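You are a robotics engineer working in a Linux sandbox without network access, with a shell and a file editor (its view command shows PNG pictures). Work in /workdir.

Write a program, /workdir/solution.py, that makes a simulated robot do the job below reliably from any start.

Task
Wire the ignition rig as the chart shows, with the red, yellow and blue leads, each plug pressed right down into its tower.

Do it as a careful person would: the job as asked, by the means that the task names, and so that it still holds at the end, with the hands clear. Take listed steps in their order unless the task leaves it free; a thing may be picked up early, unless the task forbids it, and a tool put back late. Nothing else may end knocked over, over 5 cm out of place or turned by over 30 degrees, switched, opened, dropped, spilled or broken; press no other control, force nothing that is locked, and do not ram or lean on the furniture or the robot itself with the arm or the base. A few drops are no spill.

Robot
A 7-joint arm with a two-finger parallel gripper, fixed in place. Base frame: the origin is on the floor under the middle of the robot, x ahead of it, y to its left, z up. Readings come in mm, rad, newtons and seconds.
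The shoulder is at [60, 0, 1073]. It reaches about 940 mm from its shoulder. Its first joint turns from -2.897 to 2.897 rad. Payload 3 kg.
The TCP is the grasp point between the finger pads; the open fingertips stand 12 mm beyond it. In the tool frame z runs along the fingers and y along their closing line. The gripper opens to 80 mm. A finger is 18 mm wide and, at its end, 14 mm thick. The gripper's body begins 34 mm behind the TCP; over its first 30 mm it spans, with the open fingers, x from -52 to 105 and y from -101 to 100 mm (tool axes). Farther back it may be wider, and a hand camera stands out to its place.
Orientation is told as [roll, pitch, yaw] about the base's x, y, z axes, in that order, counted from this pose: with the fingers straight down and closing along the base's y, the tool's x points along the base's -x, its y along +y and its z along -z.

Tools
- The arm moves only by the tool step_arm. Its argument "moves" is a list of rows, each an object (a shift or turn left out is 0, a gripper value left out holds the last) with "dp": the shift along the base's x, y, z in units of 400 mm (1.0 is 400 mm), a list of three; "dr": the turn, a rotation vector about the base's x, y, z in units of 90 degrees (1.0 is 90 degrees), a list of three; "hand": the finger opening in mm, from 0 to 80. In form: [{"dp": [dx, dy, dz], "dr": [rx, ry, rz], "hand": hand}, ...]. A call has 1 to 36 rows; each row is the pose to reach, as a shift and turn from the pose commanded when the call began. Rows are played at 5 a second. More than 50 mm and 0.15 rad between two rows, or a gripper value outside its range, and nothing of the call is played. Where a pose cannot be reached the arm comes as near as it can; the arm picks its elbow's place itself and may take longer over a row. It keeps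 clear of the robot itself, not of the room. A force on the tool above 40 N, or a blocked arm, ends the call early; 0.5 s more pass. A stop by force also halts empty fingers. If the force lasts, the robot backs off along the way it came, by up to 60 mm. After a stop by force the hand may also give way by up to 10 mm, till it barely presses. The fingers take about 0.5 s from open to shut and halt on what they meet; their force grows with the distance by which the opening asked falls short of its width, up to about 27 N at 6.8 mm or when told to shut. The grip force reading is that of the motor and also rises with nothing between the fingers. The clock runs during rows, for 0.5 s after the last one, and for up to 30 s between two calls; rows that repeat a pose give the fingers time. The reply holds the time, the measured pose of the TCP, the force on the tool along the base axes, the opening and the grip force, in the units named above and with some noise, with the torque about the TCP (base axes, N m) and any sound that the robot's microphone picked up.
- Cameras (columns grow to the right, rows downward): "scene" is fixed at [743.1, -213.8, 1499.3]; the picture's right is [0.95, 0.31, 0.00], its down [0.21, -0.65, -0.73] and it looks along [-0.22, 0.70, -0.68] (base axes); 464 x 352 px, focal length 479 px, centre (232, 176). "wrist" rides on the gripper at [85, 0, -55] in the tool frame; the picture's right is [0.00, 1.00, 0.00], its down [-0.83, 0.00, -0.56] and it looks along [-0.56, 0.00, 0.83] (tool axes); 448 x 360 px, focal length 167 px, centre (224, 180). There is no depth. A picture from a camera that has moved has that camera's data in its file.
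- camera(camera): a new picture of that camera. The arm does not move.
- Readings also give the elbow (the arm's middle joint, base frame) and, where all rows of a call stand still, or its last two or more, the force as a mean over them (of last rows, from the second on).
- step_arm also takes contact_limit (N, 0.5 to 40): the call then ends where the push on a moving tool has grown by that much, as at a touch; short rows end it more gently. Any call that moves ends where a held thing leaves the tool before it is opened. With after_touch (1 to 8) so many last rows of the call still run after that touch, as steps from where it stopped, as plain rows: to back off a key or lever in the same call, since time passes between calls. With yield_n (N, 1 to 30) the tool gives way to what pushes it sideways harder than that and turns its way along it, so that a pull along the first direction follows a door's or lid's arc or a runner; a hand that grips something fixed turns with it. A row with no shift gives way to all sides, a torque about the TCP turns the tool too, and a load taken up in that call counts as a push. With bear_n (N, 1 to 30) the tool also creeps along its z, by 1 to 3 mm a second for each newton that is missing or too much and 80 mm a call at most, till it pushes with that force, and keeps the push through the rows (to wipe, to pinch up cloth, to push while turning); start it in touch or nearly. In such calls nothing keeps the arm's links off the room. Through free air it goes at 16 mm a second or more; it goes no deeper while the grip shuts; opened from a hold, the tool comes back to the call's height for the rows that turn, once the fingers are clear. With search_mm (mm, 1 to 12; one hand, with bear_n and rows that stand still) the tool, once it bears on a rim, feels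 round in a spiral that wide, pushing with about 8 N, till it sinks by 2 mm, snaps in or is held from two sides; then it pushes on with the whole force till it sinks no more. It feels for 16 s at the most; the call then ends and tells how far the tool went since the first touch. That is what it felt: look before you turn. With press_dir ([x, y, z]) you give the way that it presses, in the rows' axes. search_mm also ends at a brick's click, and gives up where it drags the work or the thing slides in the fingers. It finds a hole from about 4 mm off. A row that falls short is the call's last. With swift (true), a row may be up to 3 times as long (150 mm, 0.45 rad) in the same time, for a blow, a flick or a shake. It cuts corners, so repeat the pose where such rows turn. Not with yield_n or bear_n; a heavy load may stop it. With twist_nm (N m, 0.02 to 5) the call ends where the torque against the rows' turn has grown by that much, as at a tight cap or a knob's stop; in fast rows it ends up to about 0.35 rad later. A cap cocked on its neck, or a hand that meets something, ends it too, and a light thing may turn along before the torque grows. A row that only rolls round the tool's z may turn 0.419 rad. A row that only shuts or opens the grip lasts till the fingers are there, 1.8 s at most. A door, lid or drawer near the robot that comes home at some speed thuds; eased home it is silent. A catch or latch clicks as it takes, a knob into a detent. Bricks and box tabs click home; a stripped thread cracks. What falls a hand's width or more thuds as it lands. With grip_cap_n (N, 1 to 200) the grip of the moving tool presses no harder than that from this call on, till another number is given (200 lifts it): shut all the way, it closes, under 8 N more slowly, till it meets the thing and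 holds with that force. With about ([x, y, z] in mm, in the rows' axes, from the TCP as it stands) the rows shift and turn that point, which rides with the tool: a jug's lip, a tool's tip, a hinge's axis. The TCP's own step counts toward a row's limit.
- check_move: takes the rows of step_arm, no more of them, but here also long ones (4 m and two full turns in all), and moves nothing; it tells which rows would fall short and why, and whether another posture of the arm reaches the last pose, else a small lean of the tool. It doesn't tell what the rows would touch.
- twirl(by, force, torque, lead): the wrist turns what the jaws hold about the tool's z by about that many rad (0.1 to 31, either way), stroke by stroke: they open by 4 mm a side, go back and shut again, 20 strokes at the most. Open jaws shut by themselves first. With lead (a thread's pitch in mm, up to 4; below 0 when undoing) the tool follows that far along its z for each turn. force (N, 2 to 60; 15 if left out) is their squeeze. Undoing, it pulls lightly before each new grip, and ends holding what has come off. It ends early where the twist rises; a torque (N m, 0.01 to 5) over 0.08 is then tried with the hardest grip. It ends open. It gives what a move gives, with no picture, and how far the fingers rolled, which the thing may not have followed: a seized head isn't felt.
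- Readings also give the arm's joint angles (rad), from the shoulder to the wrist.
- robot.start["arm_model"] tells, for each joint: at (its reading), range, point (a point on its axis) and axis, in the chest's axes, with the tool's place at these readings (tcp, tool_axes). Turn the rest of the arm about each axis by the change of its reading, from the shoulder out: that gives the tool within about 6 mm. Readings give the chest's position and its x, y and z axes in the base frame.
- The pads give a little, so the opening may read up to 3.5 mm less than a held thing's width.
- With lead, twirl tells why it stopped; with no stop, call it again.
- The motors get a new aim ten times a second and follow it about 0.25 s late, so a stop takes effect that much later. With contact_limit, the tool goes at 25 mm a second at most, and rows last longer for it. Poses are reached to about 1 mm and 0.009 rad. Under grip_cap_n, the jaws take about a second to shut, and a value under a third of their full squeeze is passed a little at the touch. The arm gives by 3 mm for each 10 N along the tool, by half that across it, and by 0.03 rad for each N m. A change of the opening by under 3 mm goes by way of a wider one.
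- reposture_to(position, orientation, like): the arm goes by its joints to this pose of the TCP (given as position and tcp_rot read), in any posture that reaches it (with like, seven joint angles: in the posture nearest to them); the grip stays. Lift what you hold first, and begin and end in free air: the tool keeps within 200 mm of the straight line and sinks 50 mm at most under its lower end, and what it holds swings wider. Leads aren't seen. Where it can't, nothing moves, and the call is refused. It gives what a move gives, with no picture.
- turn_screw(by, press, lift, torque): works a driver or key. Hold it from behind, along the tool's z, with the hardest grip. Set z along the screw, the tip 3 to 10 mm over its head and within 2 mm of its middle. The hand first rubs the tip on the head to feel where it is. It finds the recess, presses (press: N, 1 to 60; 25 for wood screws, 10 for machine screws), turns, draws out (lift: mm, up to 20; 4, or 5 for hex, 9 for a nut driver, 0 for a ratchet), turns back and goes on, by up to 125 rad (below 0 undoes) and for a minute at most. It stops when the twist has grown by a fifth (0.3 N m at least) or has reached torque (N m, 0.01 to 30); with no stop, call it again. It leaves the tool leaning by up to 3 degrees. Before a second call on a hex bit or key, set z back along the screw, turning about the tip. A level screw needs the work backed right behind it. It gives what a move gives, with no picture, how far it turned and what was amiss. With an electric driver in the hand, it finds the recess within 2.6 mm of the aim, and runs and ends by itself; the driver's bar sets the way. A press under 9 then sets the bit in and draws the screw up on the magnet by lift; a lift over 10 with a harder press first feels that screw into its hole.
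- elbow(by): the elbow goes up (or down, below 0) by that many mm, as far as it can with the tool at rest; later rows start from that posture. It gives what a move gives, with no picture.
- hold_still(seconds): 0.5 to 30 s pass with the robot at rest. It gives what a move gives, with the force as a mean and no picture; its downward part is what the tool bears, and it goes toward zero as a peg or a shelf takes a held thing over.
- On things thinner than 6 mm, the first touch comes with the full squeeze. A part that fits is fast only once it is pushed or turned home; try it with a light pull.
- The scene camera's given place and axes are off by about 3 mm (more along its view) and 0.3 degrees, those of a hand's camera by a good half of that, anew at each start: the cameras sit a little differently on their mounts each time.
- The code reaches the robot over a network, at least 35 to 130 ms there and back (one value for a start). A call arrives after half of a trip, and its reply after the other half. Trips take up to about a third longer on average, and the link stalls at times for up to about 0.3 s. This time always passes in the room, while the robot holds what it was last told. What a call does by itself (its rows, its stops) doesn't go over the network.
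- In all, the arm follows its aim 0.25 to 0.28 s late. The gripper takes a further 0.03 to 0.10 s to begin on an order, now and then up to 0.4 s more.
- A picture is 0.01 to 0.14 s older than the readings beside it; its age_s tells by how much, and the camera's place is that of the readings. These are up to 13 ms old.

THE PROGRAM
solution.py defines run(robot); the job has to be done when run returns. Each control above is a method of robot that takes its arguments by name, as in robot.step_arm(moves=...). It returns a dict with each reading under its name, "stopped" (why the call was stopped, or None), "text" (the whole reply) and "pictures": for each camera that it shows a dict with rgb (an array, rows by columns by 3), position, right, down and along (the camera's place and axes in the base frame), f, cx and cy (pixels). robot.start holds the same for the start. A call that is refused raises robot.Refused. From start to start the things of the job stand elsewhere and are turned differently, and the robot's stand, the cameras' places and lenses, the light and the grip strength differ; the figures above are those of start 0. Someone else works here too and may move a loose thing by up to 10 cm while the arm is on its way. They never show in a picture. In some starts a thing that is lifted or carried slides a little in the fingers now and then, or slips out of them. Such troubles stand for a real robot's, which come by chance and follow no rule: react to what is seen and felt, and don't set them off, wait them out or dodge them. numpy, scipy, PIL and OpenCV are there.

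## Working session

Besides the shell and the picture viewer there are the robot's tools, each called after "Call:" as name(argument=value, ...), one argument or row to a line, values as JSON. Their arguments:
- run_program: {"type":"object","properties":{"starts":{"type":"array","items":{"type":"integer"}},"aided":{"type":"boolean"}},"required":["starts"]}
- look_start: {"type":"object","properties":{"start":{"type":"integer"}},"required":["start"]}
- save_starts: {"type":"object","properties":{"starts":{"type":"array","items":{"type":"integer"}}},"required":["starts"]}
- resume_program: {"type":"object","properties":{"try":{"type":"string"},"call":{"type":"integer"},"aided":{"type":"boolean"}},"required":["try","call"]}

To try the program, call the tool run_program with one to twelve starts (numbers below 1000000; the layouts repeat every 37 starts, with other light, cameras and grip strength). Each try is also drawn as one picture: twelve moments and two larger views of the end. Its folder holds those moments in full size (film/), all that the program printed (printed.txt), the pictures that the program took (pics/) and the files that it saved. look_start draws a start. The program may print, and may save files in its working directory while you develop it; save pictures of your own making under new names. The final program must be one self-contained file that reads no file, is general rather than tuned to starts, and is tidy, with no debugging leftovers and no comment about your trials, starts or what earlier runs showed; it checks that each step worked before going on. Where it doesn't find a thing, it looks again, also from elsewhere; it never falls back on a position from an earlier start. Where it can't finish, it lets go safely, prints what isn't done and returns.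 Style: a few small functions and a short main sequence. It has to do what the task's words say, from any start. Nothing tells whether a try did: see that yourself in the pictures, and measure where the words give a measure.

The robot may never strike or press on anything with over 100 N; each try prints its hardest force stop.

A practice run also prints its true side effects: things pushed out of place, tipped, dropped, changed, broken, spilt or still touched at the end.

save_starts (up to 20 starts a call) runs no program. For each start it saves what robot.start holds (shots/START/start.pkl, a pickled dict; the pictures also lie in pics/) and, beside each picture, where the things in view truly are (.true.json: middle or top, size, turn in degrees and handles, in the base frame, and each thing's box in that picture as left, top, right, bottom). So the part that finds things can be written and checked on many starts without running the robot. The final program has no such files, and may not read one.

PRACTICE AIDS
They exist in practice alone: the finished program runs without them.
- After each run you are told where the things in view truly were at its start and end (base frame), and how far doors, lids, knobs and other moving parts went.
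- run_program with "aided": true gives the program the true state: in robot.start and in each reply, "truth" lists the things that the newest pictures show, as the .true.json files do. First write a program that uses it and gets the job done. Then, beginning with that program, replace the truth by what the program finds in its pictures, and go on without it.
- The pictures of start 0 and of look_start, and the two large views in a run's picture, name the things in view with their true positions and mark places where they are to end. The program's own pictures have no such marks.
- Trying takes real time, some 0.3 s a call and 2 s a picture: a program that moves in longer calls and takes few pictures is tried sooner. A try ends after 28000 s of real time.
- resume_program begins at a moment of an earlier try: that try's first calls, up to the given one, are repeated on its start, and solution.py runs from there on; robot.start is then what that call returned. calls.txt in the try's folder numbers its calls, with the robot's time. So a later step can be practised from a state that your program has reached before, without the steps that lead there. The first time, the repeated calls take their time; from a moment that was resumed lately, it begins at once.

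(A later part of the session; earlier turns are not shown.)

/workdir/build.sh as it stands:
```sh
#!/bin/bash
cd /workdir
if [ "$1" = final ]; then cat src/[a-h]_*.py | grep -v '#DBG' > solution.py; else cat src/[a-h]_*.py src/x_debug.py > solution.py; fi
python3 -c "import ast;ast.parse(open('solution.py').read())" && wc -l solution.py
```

```bash
cd /workdir; cat src/c_plug.py
```

```text
# ---------------------------------------------------------------- finding the leads

COLOURS = ('red', 'yellow', 'blue')
BOOT_LENGTH, PIN_LENGTH, OUTLET_HEIGHT = 34, 14, 26
# Cylinders of a plug: (middle, axis, half length, radius).
BOOT = ((0, 0, 17), 2, 17, 8)
OUTLET = ((8.5, 0, OUTLET_HEIGHT), 0, 8.5, 5)
CABLE_END = ((20, 0, OUTLET_HEIGHT), 0, 6, 3)
PIN = ((0, 0, -7), 2, 7, 4)
PLUG_POINTS = np.vstack([ring(8, 12, 0), ring(8, 12, BOOT_LENGTH), ring(2.5, 4, -PIN_LENGTH)])


def outline_gap(points, solid):
    """Horizontal distance from points (rig frame) to a solid's outline, below zero within it."""
    x, y, length, width, corner, _ = solid
    a, b = abs(points[..., 0] - x) - length + corner, abs(points[..., 1] - y) - width + corner
    return np.hypot(np.maximum(a, 0), np.maximum(b, 0)) + np.minimum(np.maximum(a, b), 0) - corner


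def solid_gap(points, solid):
    """Distance from points (rig frame) to a solid, below zero within it."""
    side, above = outline_gap(points, solid), points[..., 2] - solid[5]
    return np.hypot(np.maximum(side, 0), np.maximum(above, 0)) + np.minimum(np.maximum(side, above), 0)


def relief():
    """Height of the solids over a 1 mm raster from (-400, -250) to (400, 100) of the rig's frame."""
    cells = grid(np.arange(-400, 401), np.arange(-250, 101))
    return np.max([np.where(outline_gap(cells, s) < .5, s[5], BENCH) for s in SOLIDS], 0).reshape(801, 351)


RELIEF = relief()


def pixel_rays(picture, column, row):
    x, y = (column + .5 - picture['cx']) / picture['f'], (row + .5 - picture['cy']) / picture['f']
    rays = picture['along'] + x[..., None] * picture['right'] + y[..., None] * picture['down']
    return rays / np.linalg.norm(rays, axis=-1, keepdims=True)


def ground_seen(picture, rig):
    """For each pixel, the height (rig frame) at which its ray meets the rig, the board or the bench.

    Towards the chart it is lower than the bench.
    """
    height, width = picture['rgb'].shape[:2]
    row, column = np.mgrid[.5:height:2, .5:width:2]
    rays, eye = pixel_rays(picture, column, row) @ rig[:3, :3], apply(np.linalg.inv(rig), picture['position'])
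    slope = rays[..., :2] / np.minimum(rays[..., 2:], -.01)
    ground = np.where(eye[1] + slope[..., 1] * (BENCH - eye[2]) < 130, BENCH, BENCH - 1).astype(np.float32)
    for z in np.arange(BENCH + 2, min(1, eye[2]), 2):
        cell = np.clip(eye[:2] + slope * (z - eye[2]) + (400.5, 250.5), 0, (800, 350)).astype(int)
        ground[RELIEF[cell[..., 0], cell[..., 1]] >= z] = z
    return cv2.resize(ground, (width, height), interpolation=cv2.INTER_NEAREST)


def white_balance(pictures, rig):
    """Gains that take out the colour cast, judged by the wood of the board."""
    wood = np.vstack([p['rgb'][(ground_seen(p, rig) == BOARD) & ~hand_mask(p) & (p['rgb'].max(-1) < 250)]
                      for p in pictures]) + 1.
    return np.array([1.18, 1, .71]) / np.median(wood / wood[:, 1:2], 0)


def square(size):
    return np.ones((size, size), np.uint8)


def lead_masks(rgb, gains, plain):
    """For each colour of lead, how much of each pixel it covers; before a plain ground, less colour will do."""
    smooth = cv2.GaussianBlur(rgb.astype(np.float32), (0, 0), .6)
    r, g, b = np.moveaxis(smooth * gains.astype(np.float32), -1, 0)
    yellowness = np.log((g + 3) / (b + 3)) - .8 * np.log((r + 3) / (g + 3))
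    around = cv2.blur(cv2.morphologyEx(yellowness, cv2.MORPH_OPEN, square(41)), (15, 15))
    yellow = (yellowness > np.maximum(.43, around + .2)) & (r > .85 * g) & (r < 1.5 * g) & (g > 1.35 * b + 8)
    glare = (smooth[..., 1] > 246) & (smooth[..., 2] < 225) & (cv2.dilate(yellow.astype(np.uint8), square(11)) > 0)
    masks = {}
    for colour, core, level in (('red', r + 6 > np.where(plain, 1.75, 2.2) * (g + 6), r - 1.9 * g),
                                ('yellow', yellow | glare, np.where(glare, 40, 1.8 * g - .67 * r - 1.65 * b)),
                                ('blue', b + 6 > np.where(plain, 1.4, 1.68) * (r + 6), b - 1.55 * r)):
        core = cv2.morphologyEx(core.astype(np.uint8), cv2.MORPH_OPEN, square(2), anchor=(0, 0))
        core = np.roll(core, (1, 1), (0, 1))
        high = np.maximum(cv2.dilate(level, square(5)), 5)
        low = np.minimum(cv2.erode(level, square(5)), -.3 * high)
        share = np.clip(((level - low) / (high - low) - .5) * 1.5 + .5, 0, 1)
        masks[colour] = np.maximum(share * cv2.dilate(core, square(5)), cv2.erode(core, square(3)))
    return masks


class View:
    """A picture with its leads marked, and with what hides things in it."""

    def __init__(self, picture, rig, gains):
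        self.picture, self.rig = picture, rig
        ground = ground_seen(picture, rig)
        plain = (ground >= BENCH) & (cv2.dilate(ground, square(9)) <= BOARD)
        self.cover = lead_masks(picture['rgb'], gains, plain)
        self.ground = cv2.dilate(ground, square(3)) + rig[2, 3]
        self.ground[hand_mask(picture)] = np.inf
        self.inside, self.screened = {}, {}
        for colour, cover in self.cover.items():
            mask = cv2.resize(cover, None, fx=3, fy=3) > .5
            inward, outward = (cv2.distanceTransform(m.astype(np.uint8), cv2.DIST_L2, 5) for m in (mask, ~mask))
            self.inside[colour] = np.where(mask, inward - .5, .5 - np.minimum(outward, 999))[1::3, 1::3] / 3
            others = np.max([c for name, c in self.cover.items() if name != colour], 0)
            self.screened[colour] = (cv2.dilate(others, square(3)) > .5) & (cover < .5)

    def depth_within(self, points, colours):
        """How far (mm) within each colour's outline the points appear; nan where they are hidden."""
        column, row, depth = project(self.picture, points)
        height, width = self.ground.shape
        i, j = np.clip(row + .5, 0, height - 1).astype(int), np.clip(column + .5, 0, width - 1).astype(int)
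        seen = (i > 0) & (j > 0) & (i < height - 1) & (j < width - 1) & (points[..., 2] > self.ground[i, j])
        scale = np.linalg.norm(points - self.picture['position'], axis=-1)
        scale = depth * np.sqrt(depth / scale) / self.picture['f']
        return np.array([np.where(seen & ~self.screened[c][i, j], self.inside[c][i, j] * scale, np.nan)
                         for c in colours], np.float32)


def carve(views, points, witnesses):
    """By colour, the points within a lead's outline in all views that show them, and how deep within."""
    least = np.full((len(COLOURS), len(points)), np.inf, np.float32)
    count = np.zeros(least.shape, int)
    for view in views:
        within = view.depth_within(points, COLOURS)
        least, count = np.fmin(least, within), count + np.isfinite(within)
        keep = (least > -1).any(0)
        points, least, count = points[keep], least[:, keep], count[:, keep]
    keep = (least > -1) & (count >= witnesses)
    return {colour: (points[k], depth[k]) for colour, k, depth in zip(COLOURS, keep, least)}


def cylinder_cover(eye, rays, cylinder, blur):
    """How far rays from the eye (plug frame) are covered by one of the plug's cylinders."""
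    middle, axis, half, radius = cylinder
    offset = np.asarray(middle) - eye
    depth = rays @ offset
    sine = np.sqrt(np.maximum(1 - rays[:, axis] ** 2, 1e-6))
    along = abs(offset[axis] - depth * rays[:, axis]) / sine
    across = np.sqrt(np.maximum(offset @ offset - depth ** 2 - along ** 2, 0))
    cos, sin = ring(1, 24)[:7, :2].T[..., None]
    gap = ((along - half * sine) * cos + across * sin - radius * np.sqrt(1 - (sine * cos) ** 2)).max(0)
    return .5 - .5 * np.tanh(gap / blur)


class Silhouettes:
    """The pixels around a plug in some views, to be matched by the plug's shape."""

    def __init__(self, views, colour, middle):
        self.parts, self.to_rig = [], np.linalg.inv(views[0].rig)
        for view in views:
            picture = view.picture
            column, row, depth = project(picture, middle)
            size = depth / picture['f']
            stride = 2 if size < .75 else 1
            rows, columns = np.mgrid[0:view.ground.shape[0]:stride, 0:view.ground.shape[1]:stride]
            near = (abs(rows - row) < 60 / size) & (abs(columns - column) < 60 / size)
            rows, columns = rows[near], columns[near]
            rays, offset = pixel_rays(picture, columns, rows), middle - picture['position']
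            keep = ((np.linalg.norm(np.cross(rays, offset), axis=1) < 32) & (view.ground[rows, columns] < middle[2])
                    & ~view.screened[colour][rows, columns])
            if keep.sum() > 50:
                seen, weight = view.cover[colour][rows, columns][keep], min(size * stride, 1.5) / 20
                self.parts.append((picture['position'], rays[keep], seen, size, weight))

    def drawn(self, plug):
        inverse = np.linalg.inv(plug)
        for place, rays, _, size, _ in self.parts:
            eye, rays = apply(inverse, place), rays @ plug[:3, :3]
            cover = np.max([cylinder_cover(eye, rays, c, .9 * size) for c in (BOOT, OUTLET, CABLE_END)], 0)
            yield cover * (1 - cylinder_cover(eye, rays, PIN, .9 * size)) if eye[2] < 0 else cover

    def misfit(self, plug):
        """Colour that the shape leaves over counts less than colour that it lacks: it may be cable."""
        wrong = [weight * (drawn - seen) * np.where(drawn > seen, 1, .7)
                 for drawn, (_, _, seen, _, weight) in zip(self.drawn(plug), self.parts)]
        points = apply(self.to_rig @ plug, PLUG_POINTS)
        sunk = np.minimum(np.minimum(solid_gap(points, BOARD_SOLID), points[:, 2] - BENCH), 0)
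        return np.concatenate(wrong + [.5 * sunk])

    def cost(self, plug):
        return (self.misfit(plug) ** 2).sum()

    def overlaps(self, plug):
        """Per view, the share of the shape that shows the plug's colour (nan if little of it is seen)."""
        return np.array([(drawn * seen).sum() / (drawn ** 2).sum() if drawn.sum() * weight ** 2 > .2 else np.nan
                         for drawn, (_, _, seen, _, weight) in zip(self.drawn(plug), self.parts)])

    def agreement(self, plug):
        overlaps = self.overlaps(plug)
        return np.nanmean(np.minimum(overlaps, 1)) if np.isfinite(overlaps).any() else 0

    def fit(self, plug, stiffness=.002, rounds=15):
        """The plug's pose that matches best near the given one."""
        def moved(x):
            change = pose(x[:3], Rotation.from_rotvec(x[3:] / 20).as_matrix())
            return plug @ lift(BOOT_LENGTH / 2) @ change @ lift(-BOOT_LENGTH / 2)

        return moved(least_squares(lambda x: np.r_[self.misfit(moved(x)), stiffness * x], np.zeros(6),
                                   max_nfev=rounds, diff_step=1e-3, x_scale=2, ftol=3e-3).x)


def boot_guesses(views, colour, places):
    """A few distinct poses of a boot, its middle at one of the places, that fit into the colour's outlines."""
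    k = np.arange(120) + .5
    axes = turn('z', k * 137.508) @ turn('y', np.degrees(np.arccos(1 - k / 120)))
    boots = (pose(places)[:, None] @ pose(axes=axes) @ pose((0, 0, -17))).reshape(-1, 4, 4)
    points = apply(boots, [(0, 0, z) for z in (6, 13, 21, 28)])
    lack = np.array([np.clip(7.5 - view.depth_within(points, [colour])[0], 0, 7) for view in views])
    guesses = []
    for boot in boots[np.argsort(np.nan_to_num(lack, nan=1.5).sum((0, 2)))[:400]]:
        if len(guesses) < 3 and all(abs(boot[:3, 2] @ g[:3, 2]) < .87 for g in guesses):
            guesses.append(boot)
    return guesses


def middle_of(plug):
    return apply(plug, (0, 0, BOOT_LENGTH / 2))


def fit_plug(pixels, boots):
    """The best fit near any of the boots, trying either end as the top and the outlet all round."""
    spins = pose(axes=turn('z', np.arange(0, 360, 24)))
    flip = pose((0, 0, BOOT_LENGTH), turn('x', 180))
    for rounds in (6, 15):
        groups = [boot @ end @ spins for boot in boots for end in (np.eye(4), flip)]
        starts = sorted((min(group, key=pixels.cost) for group in groups), key=pixels.cost)[:3]
        boots = [min((pixels.fit(start, rounds=rounds) for start in starts), key=pixels.cost)]
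    return boots[0]


def find_plugs(views, colour, points, depths, count):
    """Up to count plugs among the carved points of a lead: its thick places that match a plug's shape."""
    points, depths = points[depths > 3.5], depths[depths > 3.5]
    found = []
    for _ in range(count + 2):
        if len(found) == count or depths.max(initial=0) < 4.5:
            break
        distance = np.linalg.norm(points - points[depths.argmax()], axis=1)
        near = np.flatnonzero(distance < 20)
        places = points[near[np.argsort(-depths[near])[:30]]]
        pixels = Silhouettes(views, colour, places.mean(0))
        places = (places[:, None] + grid([-1, 1], [-1, 1], [0])).reshape(-1, 3)
        plug = fit_plug(pixels, boot_guesses(views, colour, places))
        note('cand', colour, plug, pixels.overlaps(plug).round(2), depths.max().round(1))  #DBG
        if pixels.agreement(plug) > .85:
            found.append(plug)
        keep = (distance > 12) & (np.linalg.norm(points - middle_of(plug), axis=1) > 22)
        points, depths = points[keep], depths[keep]
    return found
```

```bash
cd /workdir; cat src/f_plan.py
```

```text
# ---------------------------------------------------------------- choosing a grip

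PICK_OPENING, RELEASE_OPENING = 27, 23
APPROACH = 45


def good_grips(first_spin, leans):
    """Tool poses (plug frame) that hold the boot well and keep off the outlet, and what speaks against each."""
    spins = first_spin + np.arange(0, 360, 15)
    height, spin, lean, back = grid([5, 7, 9, 12, 17, 22, 26], spins, leans, [0, 4, 7, 9]).T
    grips = lift(height) @ pose(axes=turn('z', spin) @ turn('y', lean) @ DOWN) @ lift(-back)
    x, _, z = apply(np.linalg.inv(grips), grid([0], [0], np.arange(BOOT_LENGTH))).T
    held = ((abs(x) < 9) & (abs(z - 1) < 10)).sum(0)
    outlet = np.vstack([ring(r, 12, s) for s, r in ((9, 6), (13, 6), (17, 6), (23, 4), (30, 4))])
    x, y, z = apply(np.linalg.inv(grips), outlet[:, ::-1] + (0, 0, OUTLET_HEIGHT)).T
    pinched = ((abs(x) < 10) & (abs(y) > 8) & (z < 13)).any(0)
    beside = ((abs(x) < 12) & (abs(y) > 6.5) & (z < 15)).any(0)
    cost = (.25 * (20 - held) + (lean / 45) ** 2 + 1.5 * beside + .035 * back ** 2 + .06 * abs(height - 20)
            + .5 * (1 - np.cos(np.radians(spin))) + 2 * (z.min(0) < -24))
    usable = (held >= 13) & ~pinched
    return grips[usable], cost[usable]


def shortfall(room, wanted, least):
    """A cost that rises from 0 at the wanted room to 4 at the least that will do."""
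    return np.where(room < least, np.inf, 4 * np.clip((wanted - room) / (wanted - least), 0, 1) ** 2)


def pose_costs(world, tools, opening, cables, weight):
    """What speaks against poses of the tool: too little room, or cables in the way."""
    fingers, hand = crowding(tools, opening, cables)
    return (shortfall(world.room(tools, finger_points(opening)), 4, .3) + weight * (fingers + .4 * hand)
            + shortfall(world.room(tools, HAND_POINTS), 10, 2))


def reach_costs(tools):
    lean = np.degrees(np.arccos(np.clip(-tools[..., 2, 2], -1, 1)))
    return shortfall(-strain(tools), 0, -1) + (lean / 50) ** 2


def alike(tools, other):
    """Whether poses lie within 25 mm and 25 degrees of another."""
    return ((np.linalg.norm(tools[..., :3, 3] - other[:3, 3], axis=-1) < 25)
            & ((tools[..., :3, :3] * other[:3, :3]).sum((-1, -2)) > 1 + 2 * np.cos(np.radians(25))))


def picks(world, plug, leans=range(-60, 106, 15)):
    """Ways to pick up a plug: grips, the tool's poses and their costs."""
    lying = abs(plug[2, 2]) < .7
    grips, cost = good_grips((bearing(plug[2]) + 7.5) % 15 - 7.5 if lying else 0, leans)
    index, roll = grid(np.arange(len(grips)), [0] if world.is_stuck_in(plug) else [0, -10, 10]).T
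    grips, cost = grips[index.astype(int)], cost[index.astype(int)]
    tools = plug @ grips @ pose(axes=turn('x', roll))
    cost += .3 * abs(roll) + reach_costs(tools) + sum(8 * alike(tools, failed) for failed in world.failed_picks)
    cables = apply(np.linalg.inv(plug), world.lead_points())
    own = np.linalg.norm(cables - np.clip(cables, 0, (0, 0, BOOT_LENGTH)), axis=1) < 13
    own |= np.linalg.norm(cables - (14, 0, OUTLET_HEIGHT), axis=1) < 9
    cables = apply(plug, cables[~own & (np.linalg.norm(cables, axis=1) < 180)])
    usable = np.isfinite(cost) & (tools[:, 2, 2] < -.45)
    cost[usable] += pose_costs(world, tools[usable], PICK_OPENING, cables, .4)
    usable &= np.isfinite(cost)
    usable[usable] = world.room(tools[usable], finger_points(16)) > -.5
    return grips[usable], tools[usable], cost[usable]


# ---------------------------------------------------------------- choosing what to do

# A plug that is to go from the board, a block or a tower (source) to a holder. The cable runs towards
# end (rig frame); with hang, the lead is first lifted till it hangs, and its other plug is landed there.
Job = namedtuple('Job', 'surcharge colour plug source holder end hang')
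Plan = namedtuple('Plan', 'cost job grip pick socket')


def kind_of(job):
    return job.source or job.colour, job.holder, job.hang is not None


def cable_gap(world, tower, outlets):
    """How near a cable that leaves a tower in these directions comes to the towers still empty."""
    free = [HOLDERS[name] - HOLDERS[tower] for name in TOWERS if name != tower and name not in world.seated]
    cable = (turn('z', outlets) @ (1, 0, 0))[..., None, None, :] * np.arange(15, 80, 5)[:, None, None]
    return span(cable, np.reshape(free, (-1, 3))).min((-1, -2), initial=np.inf)


def hindrance(world, colour, tower, outlets):
    """How much such a cable will be in the way of the plugs still to come; it is not to cross the row."""
    gap = cable_gap(world, tower, outlets)
    for name, other in world.seated.items():
        if name != tower and other.colour == colour and other.final:
            gap = np.where((wrap(outlets) * world.outlet(other.plug) < 0) & np.isfinite(gap), 0, gap)
    return 4 * shortfall(gap, 31, 19)


def tower_costs(world, job, outlets, turns):
    """The cable should leave sideways, on the side where it lies, and not be twisted on the way.

    At an outer tower a hindering cable can be put right afterwards.
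    """
    start, goal = world.local(middle_of(job.plug)), HOLDERS[job.holder]
    side = 1 if job.end[1] > -25 else -1
    far = job.end + (0, 60 * side, 0)
    wanted = 90 * side + np.clip(wrap(bearing(far - goal) - 90 * side), -25, 25)
    cost = (wrap(outlets - wanted) / 55) ** 2 + 6 * (wrap(outlets) * side < 0)
    cost += hindrance(world, job.colour, job.holder, outlets)
    if not job.source and 'distributor' not in job.holder:
        cost = np.minimum(cost, 9)
    lead = world.local(np.vstack([world.leads[job.colour], apply(job.plug, (20, 0, OUTLET_HEIGHT))]))
    near = bearing(lead[np.linalg.norm(lead - start, axis=1) < 70].mean(0) - start)
    bend = wrap(outlets - turns - near) + wrap(near - bearing(far - start))
    swing = wrap(bearing(far - goal) - bearing(far - start))
    return cost + (np.maximum(abs(bend + turns - swing) - 90, 0) / 80) ** 2


def block_costs(world, job, outlets, turns):
    """The lead should keep its shape, turning as a whole about its other end.

    Close before the rig, the hand only gets at a plug whose outlet does not point along the row.
    """
    cramped = (abs(HOLDERS[job.holder][0]) < 100) * (3 + 8 * np.cos(np.radians(outlets)) ** 2)
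    if job.hang is not None:
        return cramped + (wrap(outlets - job.hang) / 30) ** 2
    swing = wrap(bearing(job.end - HOLDERS[job.holder]) - bearing(job.end - world.local(middle_of(job.plug))))
    return cramped + ((turns - swing) / 45) ** 2


def plans(world, job):
    """Distinct ways to do a job, about the best first."""
    world = world.without(job.plug)
    grips, tools, pick_costs = picks(world, job.plug)
    if not len(grips):
        return
    outlets = np.arange(0, 360, 10.)
    sockets = world.socket(job.holder, outlets)
    places = (sockets @ grips[:, None]).reshape(-1, 4, 4)
    turns = wrist_yaw(places).reshape(len(grips), -1) - wrist_yaw(tools)[:, None]
    cost = pick_costs[:, None] + (tower_costs if job.holder in TOWERS else block_costs)(world, job, outlets, turns)
    cost += shortfall(world.room(sockets, grid([12, 20, 28], [0], [OUTLET_HEIGHT])), 9, 4)
    cost = job.surcharge + 5 * world.tries[kind_of(job)] + cost.ravel() + reach_costs(places)
    order = np.argsort(cost)[:np.isfinite(cost).sum()]
    cables = world.lead_points(but=job.colour)
    cables = cables[(np.linalg.norm(cables - sockets[0, :3, 3], axis=1) < 180) & (cables[:, 2] > sockets[0, 2, 3] - 30)]
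    given = []
    for part in np.split(order, range(1500, len(order), 1500))[:8]:
        total = cost[part] + pose_costs(world, lift(6) @ places[part], RELEASE_OPENING, cables, .04)
        total += shortfall(world.room(places[part], HAND_POINTS), 6, 0)
        total += 2 * (world.room(places[part], finger_points(16)) < .5)
        for k in np.argsort(total)[:np.isfinite(total).sum()]:
            i, j = divmod(part[k], len(outlets))
            if not any(alike(tools[i], pick) and alike(places[part[k]], place) for pick, place in given):
                given.append((tools[i], places[part[k]]))
                yield Plan(total[k], job, grips[i], tools[i], sockets[j])


def free_spot(world, colour, near, anchor):
    """A place on the board (rig frame) with little around it, near a given one and not too far from the anchor."""
    spots = grid(np.arange(-290, 291, 15), np.arange(-135, -70, 15), [BOARD + 15])
    others = world.local(world.lead_points(but=colour))
    things = np.vstack([others[others[:, 2] < -40], *BLOCKS.values(), grid(np.arange(-160, 161, 20), [-60], [BOARD])])
    room = np.minimum(cdist(spots[:, :2], things[:, :2]).min(1), 90) + world.chance.uniform(0, 15, len(spots))
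    return spots[(room - .35 * span(spots, near) - 2 * np.maximum(span(spots, anchor) - 200, 0)).argmax()]


def usable_blocks(world, colour):
    """The free blocks from which a lead reaches both its towers, and what speaks against each."""
    others = world.local(world.lead_points(but=colour))
    for block in BLOCKS:
        reach = max(span(HOLDERS[block], HOLDERS[tower]) for tower in world.wiring[colour])
        if reach < 285 and (np.linalg.norm(others - HOLDERS[block] - (0, 0, 15), axis=1) < 20).sum() < 15:
            yield block, (max(reach - 215, 0) / 30) ** 2


def parking_jobs(world, job):
    """Ways to stand a plug in a block while the lead's other plug stays where it is."""
    start = world.local(middle_of(job.plug))
    for block, cost in usable_blocks(world, job.colour):
        goal = HOLDERS[block]
        swing = wrap(bearing(job.end - goal) - bearing(job.end - start))
        stretch = span(goal, job.end) - span(start, job.end)
        cost += (stretch / 50) ** 2 + (swing / 70) ** 2 + (span(start, goal) / 120) ** 2
        if 45 < span(goal, job.end) < 270 and cost < 15:
            yield job._replace(surcharge=job.surcharge + cost, holder=block)


def hanging_jobs(world, job):
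    """Ways to lift a lead by one plug, land the other on free board, and stand the first in a block."""
    bend = world.outlet(job.plug) - bearing(job.end - world.local(middle_of(job.plug)))
    for block, cost in usable_blocks(world, job.colour):
        goal = HOLDERS[block]
        spot = free_spot(world, job.colour, (np.sign(goal[0]) * 240, -115, 0) + world.chance.uniform(-30, 30, 3), goal)
        outlet = bearing(spot - goal) + bend + world.chance.uniform(-60, 60)
        cost += abs(spot[0] - np.mean([TOWERS[tower] for tower in world.wiring[job.colour]])) / 40
        yield job._replace(surcharge=job.surcharge + cost, holder=block, end=spot, hang=outlet)


def jobs_with_other_loose(world, job, inner, outer, patience):
    """A loose plug topples when the other is lifted, so one of them had best be parked in a block first."""
    yield from hanging_jobs(world, job._replace(surcharge=patience + 10 * (job.source == inner)))
    free = not job.source and not world.is_stuck_in(job.plug)
    if free:
        yield from parking_jobs(world, job)
        yield job._replace(surcharge=20, holder=outer)
    if free or job.source == outer:
        yield job._replace(surcharge=16, holder=inner)


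def jobs_with_other_parked(world, job, inner, outer):
    """The tower farther from the block comes first, as the lead then keeps its shape.

    Changing towers turns the parked plug, should the hand not get at it.
    """
    if not job.source:
        nearer, farther = sorted((inner, outer), key=lambda tower: span(HOLDERS[tower], job.end))
        yield job._replace(surcharge=8, holder=nearer)
        yield job._replace(holder=farther)
    elif job.source == inner and world.seated[inner].final:
        yield job._replace(surcharge=20, holder=outer)
    else:
        yield job._replace(surcharge=10 * (job.source == outer), holder=inner)


def jobs_with_other_seated(world, job, inner, outer, taken):
    """A plug that lies too flat for the crowded distributor can be stood upright in a block on its way."""
    if not job.source or not world.seated[job.source].final:
        yield job._replace(holder=outer if taken == inner else inner)
    if taken == outer and not job.source and not world.is_stuck_in(job.plug):
        yield from parking_jobs(world, job._replace(surcharge=4))


def jobs(world, colour, loose, patience):
    """What could be done next with either end of a lead; its inner tower is the one on the distributor."""
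    towers = sorted(world.wiring[colour], key=lambda tower: 'distributor' not in tower)
    ends = [(None, plug) for plug in loose] + [(t, world.seated[t].plug) for t in towers if t in world.seated]
    for source, plug in ends:
        taken, other = next((end for end in ends if end[1] is not plug), (None, None))
        lead = np.vstack([world.leads[colour], plug[:3, 3]])
        end = farthest(lead, plug[:3, 3]) if other is None else apply(other, (80 * bool(taken), 0, 0))
        job = Job(0, colour, plug, source, None, world.local(end), None)
        if taken:
            yield from jobs_with_other_seated(world, job, *towers, taken)
        elif other is not None and world.is_stuck_in(other):
            yield from jobs_with_other_parked(world, job, *towers)
        else:
            yield from jobs_with_other_loose(world, job, *towers, patience)


def straight_pieces(points, end):
    """Where a lead's points run in a thin line: middle, direction and the length of lead from there to its end."""
    points = np.vstack([end, points[::len(points) // 1500 + 1]])
    gaps = cdist(points, points)
    lengths = dijkstra(np.where(gaps < 8, gaps, 3 * gaps - 16), indices=0)
    for k in range(0, len(points), len(points) // 150 + 1):
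        piece = points[gaps[k] < 15]
        if len(piece) > 7 and 30 < lengths[k] < 260:
            spread, axes = np.linalg.eigh(np.cov(piece.T))
            if spread[2] > 35 and spread[1] < .3 * spread[2]:
                yield piece.mean(0), axes[:, 2], lengths[k]


def cable_picks(world, colour, end):
    """Poses of the tool that take hold of a lead's cable not far from one end, and their costs."""
    cables, found, costs = world.lead_points(), [np.zeros((0, 4, 4))], [[]]
    side, skew, lean, roll, back = grid([0, 180], [0, -20, 20, -38, 38], range(-40, 41, 20), [0, -15, 15],
                                        [0, 6, 10.5]).T
    for middle, along, length in straight_pieces(world.leads[colour], end):
        axes = turn('z', bearing(along) + side + skew) @ turn('y', lean) @ turn('x', roll) @ DOWN
        tools = pose(middle, axes) @ lift(-back)
        others = cables[np.linalg.norm(np.cross(cables - middle, along), axis=1) > 7]
        cost = (pose_costs(world, tools, PICK_OPENING, others, .2) + reach_costs(tools) + (skew / 22) ** 2
                + .1 * (back + abs(roll) + length) + 8 * (tools[:, :3, 2] @ along) ** 2
                + 20 * (back > 8) * (world.clearance(middle) > 8)
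                + sum(8 * alike(tools, failed) for failed in world.failed_picks))
        best = np.argsort(cost)[:30]
        found.append(tools[best])
        costs.append(cost[best] + world.chance.uniform(0, 3))
    return np.concatenate(found), np.concatenate(costs)


def layings(world, colour, tools, costs, plug, anchor):
    """Distinct pairs of one of these holds on a lead's end and a pose that takes it over free board, the best first.

    The plug is turned as upright as the hand allows, and the lead swings about its anchor (rig frame).
    """
    outer = max((TOWERS[tower] for tower in world.wiring[colour]), key=abs)
    spot = free_spot(world, colour, (outer + world.chance.uniform(-150, 150), -140, 0), anchor)
    swing = wrap(bearing(anchor - spot) - bearing(anchor - world.local(plug[:3, 3]))) + world.chance.uniform(-50, 50)
    yaw, lean, roll = grid(range(0, 360, 15), range(-45, 46, 15), [0, -15, 15]).T
    goals = pose(apply(world.rig, spot + (0, 0, 25)), turn('z', yaw) @ turn('y', lean) @ turn('x', roll) @ DOWN)
    best = np.argsort(costs)[:min(np.isfinite(costs).sum(), 1500)]
    tools, held = tools[best], np.linalg.inv(tools[best]) @ plug
    total = (costs[best, None] + reach_costs(goals) + shortfall(world.room(goals, HAND_POINTS), 10, 2)
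             - 10 * held[:, :3, 2] @ goals[:, 2, :3].T + 8 * (held[:, :3, 0] @ goals[:, 2, :3].T) ** 2
             + ((wrist_yaw(goals) - wrist_yaw(tools)[:, None] - swing) / 50) ** 2)
    given = []
    for i in np.argsort(total.min(1)):
        if np.isfinite(total[i].min()) and not any(alike(tools[i], other) for other in given):
            given.append(tools[i])
            goal = goals[total[i].argmin()]
            centred = pose(np.clip(goal[:3, :3] @ -held[i, :3, 3], -50, 50) * (1, 1, 0)) @ goal
            yield tools[i], centred if world.room(centred, HAND_POINTS) > 2 else goal
```

```bash
cd /workdir; ./build.sh final; python3 lint.py; grep -n "note(\|keep(\|_D\b\|DBG" solution.py | head; timeout 550 python3 t_fuzz.py 2>&1 | tail -20
```

```text
1551 solution.py
unused top ['run']
unused methods ['run']
undefined x in top
undefined y in top
undefined name in top
undefined top in top
undefined z in top
long []
functions 152 longest [(26, 'plans'), (24, 'pull_clear'), (22, 'layings'), (22, 'follow_rig'), (22, 'find_rig'), (21, 'inspect'), (20, 'rig_exactly'), (20, 'press_down')]
blank runs [] inner []
[]
clear far ok (0, 0)
clear inside ok (0, 5)
clear floor ok (0, 0)
trace ok 3
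trace far ok 3
places ok 4
== one point
jobs loose ok 1
jobs none ok 0
jobs one ok 1
jobs far ok 1
jobs inside ok 1
jobs floor ok 0
clear loose ok (2, 5)
clear far ok (0, 0)
clear inside ok (0, 5)
clear floor ok (0, 0)
trace ok 3
trace far ok 3
places ok 7
```

Call:
run_program(
  starts=[300,301,302,303,304,305,306,307,308,309,310,311],
  aided=false,
)

```text
start 300: the program ran to its end; ended at 4638 s after 1885 calls; force stops 0; side effects: none; picture: runs/024_start300/film.png
truly, at the start (base frame, mm): red lead middle [309.0, 554.0, 770.0]; red plug middle [321.0, 661.0, 782.0], turned -136.0 degrees; red plug middle [390.0, 611.0, 778.0], turned -96.0 degrees; yellow lead middle [526.0, 384.0, 786.0]; yellow plug middle [382.0, 439.0, 778.0], turned -5.0 degrees; yellow plug middle [578.0, 294.0, 778.0], turned 31.0 degrees; blue lead middle [737.0, 367.0, 776.0]; blue plug middle [735.0, 424.0, 753.0], turned -26.0 degrees; blue plug middle [782.0, 345.0, 765.0], turned 92.0 degrees
truly, at the end (base frame, mm): red lead middle [490.0, 482.0, 846.0]; red plug middle [535.0, 459.0, 864.0], turned 35.0 degrees; red plug middle [462.0, 521.0, 864.0], turned 31.0 degrees; yellow lead middle [610.0, 475.0, 856.0]; yellow plug middle [606.0, 396.0, 864.0], turned 80.0 degrees; yellow plug middle [512.0, 477.0, 864.0], turned 9.0 degrees; blue lead middle [642.0, 379.0, 880.0]; blue plug middle [635.0, 370.0, 864.0], turned 92.0 degrees; blue plug middle [558.0, 434.0, 864.0], turned -13.0 degrees; ignition rig middle [543.0, 445.0, 804.0], turned -41.0 degrees; ignition board middle [494.0, 388.0, 756.0], turned -41.0 degrees
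Trying again: the lead is not between the fingers.
Trying again: the fingers met something beside the lead.

start 301: the program ran to its end; ended at 1415 s after 623 calls; force stops 0; side effects: none; picture: runs/024_start301/film.png
truly, at the start (base frame, mm): red lead middle [300.0, 463.0, 769.0]; red plug middle [281.0, 534.0, 778.0], turned 162.0 degrees; red plug middle [372.0, 505.0, 778.0], turned -38.0 degrees; yellow lead middle [406.0, 263.0, 773.0]; yellow plug middle [349.0, 335.0, 778.0], turned 123.0 degrees; yellow plug middle [527.0, 191.0, 782.0], turned -136.0 degrees; blue lead middle [715.0, 214.0, 769.0]; blue plug middle [718.0, 303.0, 763.0], turned 118.0 degrees; blue plug middle [766.0, 204.0, 776.0], turned -36.0 degrees
truly, at the end (base frame, mm): red lead middle [490.0, 362.0, 847.0]; red plug middle [532.0, 324.0, 864.0], turned 36.0 degrees; red plug middle [464.0, 390.0, 864.0], turned 18.0 degrees; yellow lead middle [562.0, 284.0, 876.0]; yellow plug middle [505.0, 339.0, 864.0], turned -94.0 degrees; yellow plug middle [593.0, 254.0, 864.0], turned 176.0 degrees; blue lead middle [552.0, 259.0, 868.0]; blue plug middle [551.0, 304.0, 865.0], turned 86.0 degrees; blue plug middle [627.0, 229.0, 864.0], turned 80.0 degrees; ignition rig middle [539.0, 311.0, 804.0], turned -44.0 degrees; ignition board middle [487.0, 257.0, 756.0], turned -44.0 degrees
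Trying again: the fingers met something beside the lead.

start 302: the program ran to its end; ended at 2356 s after 1002 calls; force stops 0; side effects: none; picture: runs/024_start302/film.png
truly, at the start (base frame, mm): red lead middle [549.0, -284.0, 767.0]; red plug middle [645.0, -248.0, 763.0], turned -83.0 degrees; red plug middle [561.0, -376.0, 782.0], turned 134.0 degrees; yellow lead middle [397.0, -353.0, 777.0]; yellow plug middle [431.0, -299.0, 761.0], turned 72.0 degrees; yellow plug middle [339.0, -497.0, 769.0], turned 64.0 degrees; blue lead middle [196.0, -667.0, 769.0]; blue plug middle [285.0, -708.0, 778.0], turned -170.0 degrees; blue plug middle [243.0, -740.0, 778.0], turned 114.0 degrees
truly, at the end (base frame, mm): red lead middle [481.0, -474.0, 829.0]; red plug middle [420.0, -515.0, 864.0], turned -31.0 degrees; red plug middle [485.0, -450.0, 864.0], turned -81.0 degrees; yellow lead middle [338.0, -544.0, 855.0]; yellow plug middle [346.0, -577.0, 864.0], turned 102.0 degrees; yellow plug middle [434.0, -491.0, 864.0], turned -173.0 degrees; blue lead middle [426.0, -589.0, 847.0]; blue plug middle [323.0, -607.0, 864.0], turned 30.0 degrees; blue plug middle [394.0, -539.0, 864.0], turned -94.0 degrees; ignition rig middle [405.0, -524.0, 804.0], turned -135.0 degrees; ignition board middle [352.0, -471.0, 756.0], turned -135.0 degrees
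Trying again: the fingers met something beside the lead.
Trying again: the fingers met something beside the lead.
Trying again: the fingers met something beside the lead.

start 303: the program ran to its end; ended at 1343 s after 580 calls; force stops 0; side effects: none; picture: runs/024_start303/film.png
truly, at the start (base frame, mm): red lead middle [622.0, 471.0, 766.0]; red plug middle [596.0, 575.0, 759.0], turned -107.0 degrees; red plug middle [684.0, 492.0, 763.0], turned 21.0 degrees; yellow lead middle [528.0, 219.0, 758.0]; yellow plug middle [546.0, 350.0, 767.0], turned 101.0 degrees; yellow plug middle [541.0, 74.0, 768.0], turned -145.0 degrees; blue lead middle [774.0, -30.0, 752.0]; blue plug middle [735.0, 69.0, 760.0], turned 62.0 degrees; blue plug middle [735.0, -127.0, 760.0], turned -73.0 degrees
truly, at the end (base frame, mm): red lead middle [693.0, 267.0, 826.0]; red plug middle [650.0, 311.0, 864.0], turned -30.0 degrees; red plug middle [651.0, 218.0, 864.0], turned 10.0 degrees; yellow lead middle [620.0, 207.0, 823.0]; yellow plug middle [643.0, 247.0, 864.0], turned -153.0 degrees; yellow plug middle [643.0, 120.0, 864.0], turned -179.0 degrees; blue lead middle [654.0, 75.0, 853.0]; blue plug middle [652.0, 80.0, 864.0], turned 6.0 degrees; blue plug middle [649.0, 183.0, 864.0], turned -61.0 degrees; ignition rig middle [647.0, 202.0, 804.0], turned -90.0 degrees; ignition board middle [572.0, 201.0, 756.0], turned -90.0 degrees

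start 304: the program ran to its end; ended at 1135 s after 511 calls; force stops 0; side effects: none; picture: runs/024_start304/film.png
truly, at the start (base frame, mm): red lead middle [361.0, 632.0, 774.0]; red plug middle [387.0, 707.0, 778.0], turned 154.0 degrees; red plug middle [495.0, 629.0, 765.0], turned -148.0 degrees; yellow lead middle [409.0, 370.0, 770.0]; yellow plug middle [407.0, 459.0, 782.0], turned -134.0 degrees; yellow plug middle [515.0, 304.0, 776.0], turned 109.0 degrees; blue lead middle [707.0, 207.0, 765.0]; blue plug middle [733.0, 343.0, 778.0], turned -148.0 degrees; blue plug middle [781.0, 198.0, 762.0], turned -74.0 degrees; ignition board middle [474.0, 421.0, 756.0], turned -44.0 degrees; ignition rig middle [526.0, 474.0, 804.0], turned -44.0 degrees
truly, at the end (base frame, mm): red lead middle [520.0, 595.0, 842.0]; red plug middle [450.0, 554.0, 864.0], turned 24.0 degrees; red plug middle [517.0, 489.0, 864.0], turned 59.0 degrees; yellow lead middle [514.0, 417.0, 858.0]; yellow plug middle [581.0, 415.0, 864.0], turned -156.0 degrees; yellow plug middle [488.0, 504.0, 864.0], turned -149.0 degrees; blue lead middle [564.0, 432.0, 853.0]; blue plug middle [616.0, 393.0, 864.0], turned 69.0 degrees; blue plug middle [538.0, 468.0, 864.0], turned 87.0 degrees; ignition rig middle [526.0, 474.0, 804.0], turned -44.0 degrees; ignition board middle [474.0, 420.0, 756.0], turned -44.0 degrees

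start 305: the program ran to its end; ended at 1197 s after 525 calls; force stops 2, the hardest at 40 N; side effects: none; picture: runs/024_start305/film.png
truly, at the start (base frame, mm): red lead middle [464.0, 619.0, 779.0]; red plug middle [469.0, 714.0, 765.0], turned -23.0 degrees; red plug middle [484.0, 648.0, 779.0], turned -35.0 degrees; yellow lead middle [528.0, 367.0, 768.0]; yellow plug middle [479.0, 467.0, 782.0], turned -130.0 degrees; yellow plug middle [609.0, 279.0, 775.0], turned 48.0 degrees; blue lead middle [771.0, 307.0, 770.0]; blue plug middle [794.0, 347.0, 779.0], turned 151.0 degrees; blue plug middle [894.0, 248.0, 765.0], turned 110.0 degrees
truly, at the end (base frame, mm): red lead middle [601.0, 587.0, 834.0]; red plug middle [584.0, 505.0, 864.0], turned 97.0 degrees; red plug middle [513.0, 567.0, 864.0], turned 69.0 degrees; yellow lead middle [545.0, 456.0, 848.0]; yellow plug middle [556.0, 521.0, 864.0], turned 171.0 degrees; yellow plug middle [656.0, 436.0, 864.0], turned -156.0 degrees; blue lead middle [689.0, 435.0, 844.0]; blue plug middle [692.0, 416.0, 864.0], turned 73.0 degrees; blue plug middle [613.0, 482.0, 864.0], turned 12.0 degrees; ignition rig middle [597.0, 490.0, 804.0], turned -40.0 degrees; ignition board middle [549.0, 433.0, 756.0], turned -40.0 degrees

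start 306: the program ran to its end; ended at 2262 s after 952 calls; force stops 2, the hardest at 40 N; side effects: none; picture: runs/024_start306/film.png
truly, at the start (base frame, mm): red lead middle [449.0, 689.0, 762.0]; red plug middle [438.0, 757.0, 760.0], turned -50.0 degrees; red plug middle [512.0, 688.0, 761.0], turned 68.0 degrees; yellow lead middle [490.0, 368.0, 758.0]; yellow plug middle [402.0, 452.0, 766.0], turned 133.0 degrees; yellow plug middle [571.0, 269.0, 776.0], turned -29.0 degrees; blue lead middle [767.0, 299.0, 764.0]; blue plug middle [808.0, 389.0, 765.0], turned -89.0 degrees; blue plug middle [846.0, 346.0, 761.0], turned -159.0 degrees
truly, at the end (base frame, mm): red lead middle [543.0, 522.0, 824.0]; red plug middle [593.0, 466.0, 864.0], turned 103.0 degrees; red plug middle [530.0, 530.0, 864.0], turned 11.0 degrees; yellow lead middle [637.0, 463.0, 827.0]; yellow plug middle [666.0, 394.0, 864.0], turned 41.0 degrees; yellow plug middle [574.0, 486.0, 865.0], turned 52.0 degrees; blue lead middle [720.0, 414.0, 885.0]; blue plug middle [692.0, 367.0, 864.0], turned 78.0 degrees; blue plug middle [619.0, 438.0, 864.0], turned -14.0 degrees; ignition rig middle [605.0, 449.0, 804.0], turned -45.0 degrees; ignition board middle [552.0, 396.0, 756.0], turned -45.0 degrees
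Trying again: the fingers met something beside the lead.
Trying again: the fingers met something beside the lead.
Trying again: the fingers met something beside the lead.

start 307: the program ran to its end; ended at 1090 s after 478 calls; force stops 0; side effects: none; picture: runs/024_start307/film.png
truly, at the start (base frame, mm): red lead middle [206.0, 583.0, 769.0]; red plug middle [103.0, 700.0, 764.0], turned -95.0 degrees; red plug middle [285.0, 610.0, 778.0], turned -19.0 degrees; yellow lead middle [269.0, 311.0, 772.0]; yellow plug middle [196.0, 416.0, 778.0], turned -97.0 degrees; yellow plug middle [393.0, 317.0, 782.0], turned -131.0 degrees; blue lead middle [649.0, 356.0, 772.0]; blue plug middle [535.0, 423.0, 766.0], turned -55.0 degrees; blue plug middle [622.0, 269.0, 775.0], turned 23.0 degrees; ignition rig middle [399.0, 437.0, 804.0], turned -41.0 degrees; ignition board middle [349.0, 381.0, 756.0], turned -41.0 degrees
truly, at the end (base frame, mm): red lead middle [346.0, 506.0, 822.0]; red plug middle [389.0, 451.0, 864.0], turned 51.0 degrees; red plug middle [318.0, 513.0, 864.0], turned 31.0 degrees; yellow lead middle [375.0, 367.0, 842.0]; yellow plug middle [363.0, 464.0, 864.0], turned -92.0 degrees; yellow plug middle [456.0, 380.0, 864.0], turned -142.0 degrees; blue lead middle [433.0, 471.0, 837.0]; blue plug middle [490.0, 361.0, 864.0], turned 87.0 degrees; blue plug middle [410.0, 432.0, 864.0], turned 83.0 degrees; ignition rig middle [398.0, 437.0, 804.0], turned -41.0 degrees; ignition board middle [349.0, 381.0, 756.0], turned -41.0 degrees

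start 308: the program ran to its end; ended at 6606 s after 2846 calls; force stops 0; side effects: none; picture: runs/024_start308/film.png
truly, at the start (base frame, mm): red lead middle [389.0, 567.0, 767.0]; red plug middle [384.0, 646.0, 778.0], turned -155.0 degrees; red plug middle [528.0, 594.0, 758.0], turned 180.0 degrees; yellow lead middle [490.0, 338.0, 768.0]; yellow plug middle [424.0, 437.0, 778.0], turned -167.0 degrees; yellow plug middle [587.0, 292.0, 778.0], turned -73.0 degrees; blue lead middle [812.0, 212.0, 772.0]; blue plug middle [841.0, 264.0, 769.0], turned -122.0 degrees; blue plug middle [866.0, 231.0, 761.0], turned 78.0 degrees; ignition board middle [558.0, 328.0, 756.0], turned -43.0 degrees; ignition rig middle [610.0, 382.0, 804.0], turned -43.0 degrees
truly, at the end (base frame, mm): red lead middle [628.0, 415.0, 860.0]; red plug middle [602.0, 397.0, 864.0], turned 45.0 degrees; red plug middle [534.0, 459.0, 864.0], turned -9.0 degrees; yellow lead middle [582.0, 351.0, 832.0]; yellow plug middle [665.0, 327.0, 865.0], turned 169.0 degrees; yellow plug middle [578.0, 411.0, 864.0], turned -62.0 degrees; blue lead middle [599.0, 305.0, 871.0]; blue plug middle [694.0, 298.0, 864.0], turned -172.0 degrees; blue plug middle [617.0, 374.0, 864.0], turned 163.0 degrees; ignition rig middle [610.0, 383.0, 804.0], turned -44.0 degrees; ignition board middle [559.0, 328.0, 756.0], turned -43.0 degrees
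Trying again: the plug did not go in.
Trying again: the plug did not go in.
Trying again: the fingers met something beside the lead.
Trying again: the plug did not come with the fingers.
Trying again: the fingers met something beside the lead.
Trying again: the arm fell short of the plug.
Trying again: the fingers met something beside the lead.
Trying again: the arm fell short of the plug.
Trying again: the plug did not come with the fingers.
Trying again: the plug did not come with the fingers.
Trying again: the plug did not come with the fingers.
Trying again: the lead caught on something or slipped out.
Trying again: the plug did not come with the fingers.
Trying again: the plug did not come with the fingers.
Trying again: the plug did not come with the fingers.
Trying again: the fingers met something beside the lead.

start 309: the program ran to its end; ended at 1654 s after 673 calls; force stops 0; side effects: none; picture: runs/024_start309/film.png
truly, at the start (base frame, mm): red lead middle [226.0, 637.0, 771.0]; red plug middle [206.0, 694.0, 778.0], turned -167.0 degrees; red plug middle [338.0, 621.0, 778.0], turned 82.0 degrees; yellow lead middle [435.0, 371.0, 771.0]; yellow plug middle [359.0, 484.0, 782.0], turned -133.0 degrees; yellow plug middle [515.0, 316.0, 778.0], turned -47.0 degrees; blue lead middle [599.0, 310.0, 778.0]; blue plug middle [609.0, 388.0, 768.0], turned -132.0 degrees; blue plug middle [713.0, 354.0, 763.0], turned -170.0 degrees
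truly, at the end (base frame, mm): red lead middle [486.0, 600.0, 829.0]; red plug middle [469.0, 512.0, 864.0], turned 43.0 degrees; red plug middle [403.0, 578.0, 864.0], turned 6.0 degrees; yellow lead middle [481.0, 444.0, 826.0]; yellow plug middle [443.0, 527.0, 864.0], turned -108.0 degrees; yellow plug middle [531.0, 438.0, 864.0], turned -157.0 degrees; blue lead middle [582.0, 408.0, 859.0]; blue plug middle [562.0, 407.0, 864.0], turned -108.0 degrees; blue plug middle [489.0, 483.0, 864.0], turned -81.0 degrees; ignition rig middle [477.0, 498.0, 804.0], turned -45.0 degrees; ignition board middle [425.0, 445.0, 756.0], turned -45.0 degrees

start 310: the program ran to its end; ended at 1305 s after 591 calls; force stops 0; side effects: none; picture: runs/024_start310/film.png
truly, at the start (base frame, mm): red lead middle [339.0, 668.0, 773.0]; red plug middle [384.0, 744.0, 753.0], turned -129.0 degrees; red plug middle [432.0, 666.0, 770.0], turned 140.0 degrees; yellow lead middle [420.0, 346.0, 772.0]; yellow plug middle [545.0, 270.0, 778.0], turned 162.0 degrees; blue lead middle [738.0, 270.0, 770.0]; blue plug middle [673.0, 327.0, 782.0], turned -135.0 degrees; blue plug middle [755.0, 346.0, 778.0], turned 1.0 degrees
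truly, at the end (base frame, mm): red lead middle [467.0, 518.0, 847.0]; red plug middle [509.0, 491.0, 864.0], turned 56.0 degrees; red plug middle [440.0, 560.0, 864.0], turned 74.0 degrees; yellow lead middle [482.0, 410.0, 846.0]; yellow plug middle [483.0, 505.0, 864.0], turned -108.0 degrees; yellow plug middle [571.0, 416.0, 864.0], turned -152.0 degrees; blue lead middle [629.0, 443.0, 821.0]; blue plug middle [606.0, 394.0, 864.0], turned 63.0 degrees; blue plug middle [533.0, 465.0, 864.0], turned -4.0 degrees; ignition rig middle [518.0, 476.0, 804.0], turned -45.0 degrees; ignition board middle [465.0, 423.0, 756.0], turned -45.0 degrees
Trying again: the plug did not go in.

start 311: the program ran to its end; ended at 1447 s after 619 calls; force stops 0; side effects: none; picture: runs/024_start311/film.png
truly, at the start (base frame, mm): red lead middle [249.0, 619.0, 775.0]; red plug middle [288.0, 681.0, 777.0], turned -27.0 degrees; red plug middle [305.0, 623.0, 779.0], turned 147.0 degrees; yellow lead middle [377.0, 392.0, 779.0]; yellow plug middle [269.0, 404.0, 777.0], turned 103.0 degrees; yellow plug middle [485.0, 280.0, 777.0], turned 98.0 degrees; blue lead middle [633.0, 239.0, 766.0]; blue plug middle [674.0, 302.0, 778.0], turned -49.0 degrees; blue plug middle [699.0, 182.0, 772.0], turned 120.0 degrees; ignition rig middle [465.0, 438.0, 804.0], turned -42.0 degrees; ignition board middle [415.0, 382.0, 756.0], turned -42.0 degrees
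truly, at the end (base frame, mm): red lead middle [413.0, 508.0, 829.0]; red plug middle [456.0, 452.0, 864.0], turned 59.0 degrees; red plug middle [387.0, 515.0, 864.0], turned 19.0 degrees; yellow lead middle [408.0, 416.0, 900.0]; yellow plug middle [426.0, 469.0, 864.0], turned -180.0 degrees; yellow plug middle [522.0, 382.0, 864.0], turned -162.0 degrees; blue lead middle [538.0, 356.0, 860.0]; blue plug middle [554.0, 360.0, 864.0], turned 119.0 degrees; blue plug middle [481.0, 427.0, 864.0], turned -17.0 degrees; ignition rig middle [465.0, 438.0, 804.0], turned -42.0 degrees; ignition board middle [415.0, 382.0, 756.0], turned -42.0 degrees
```

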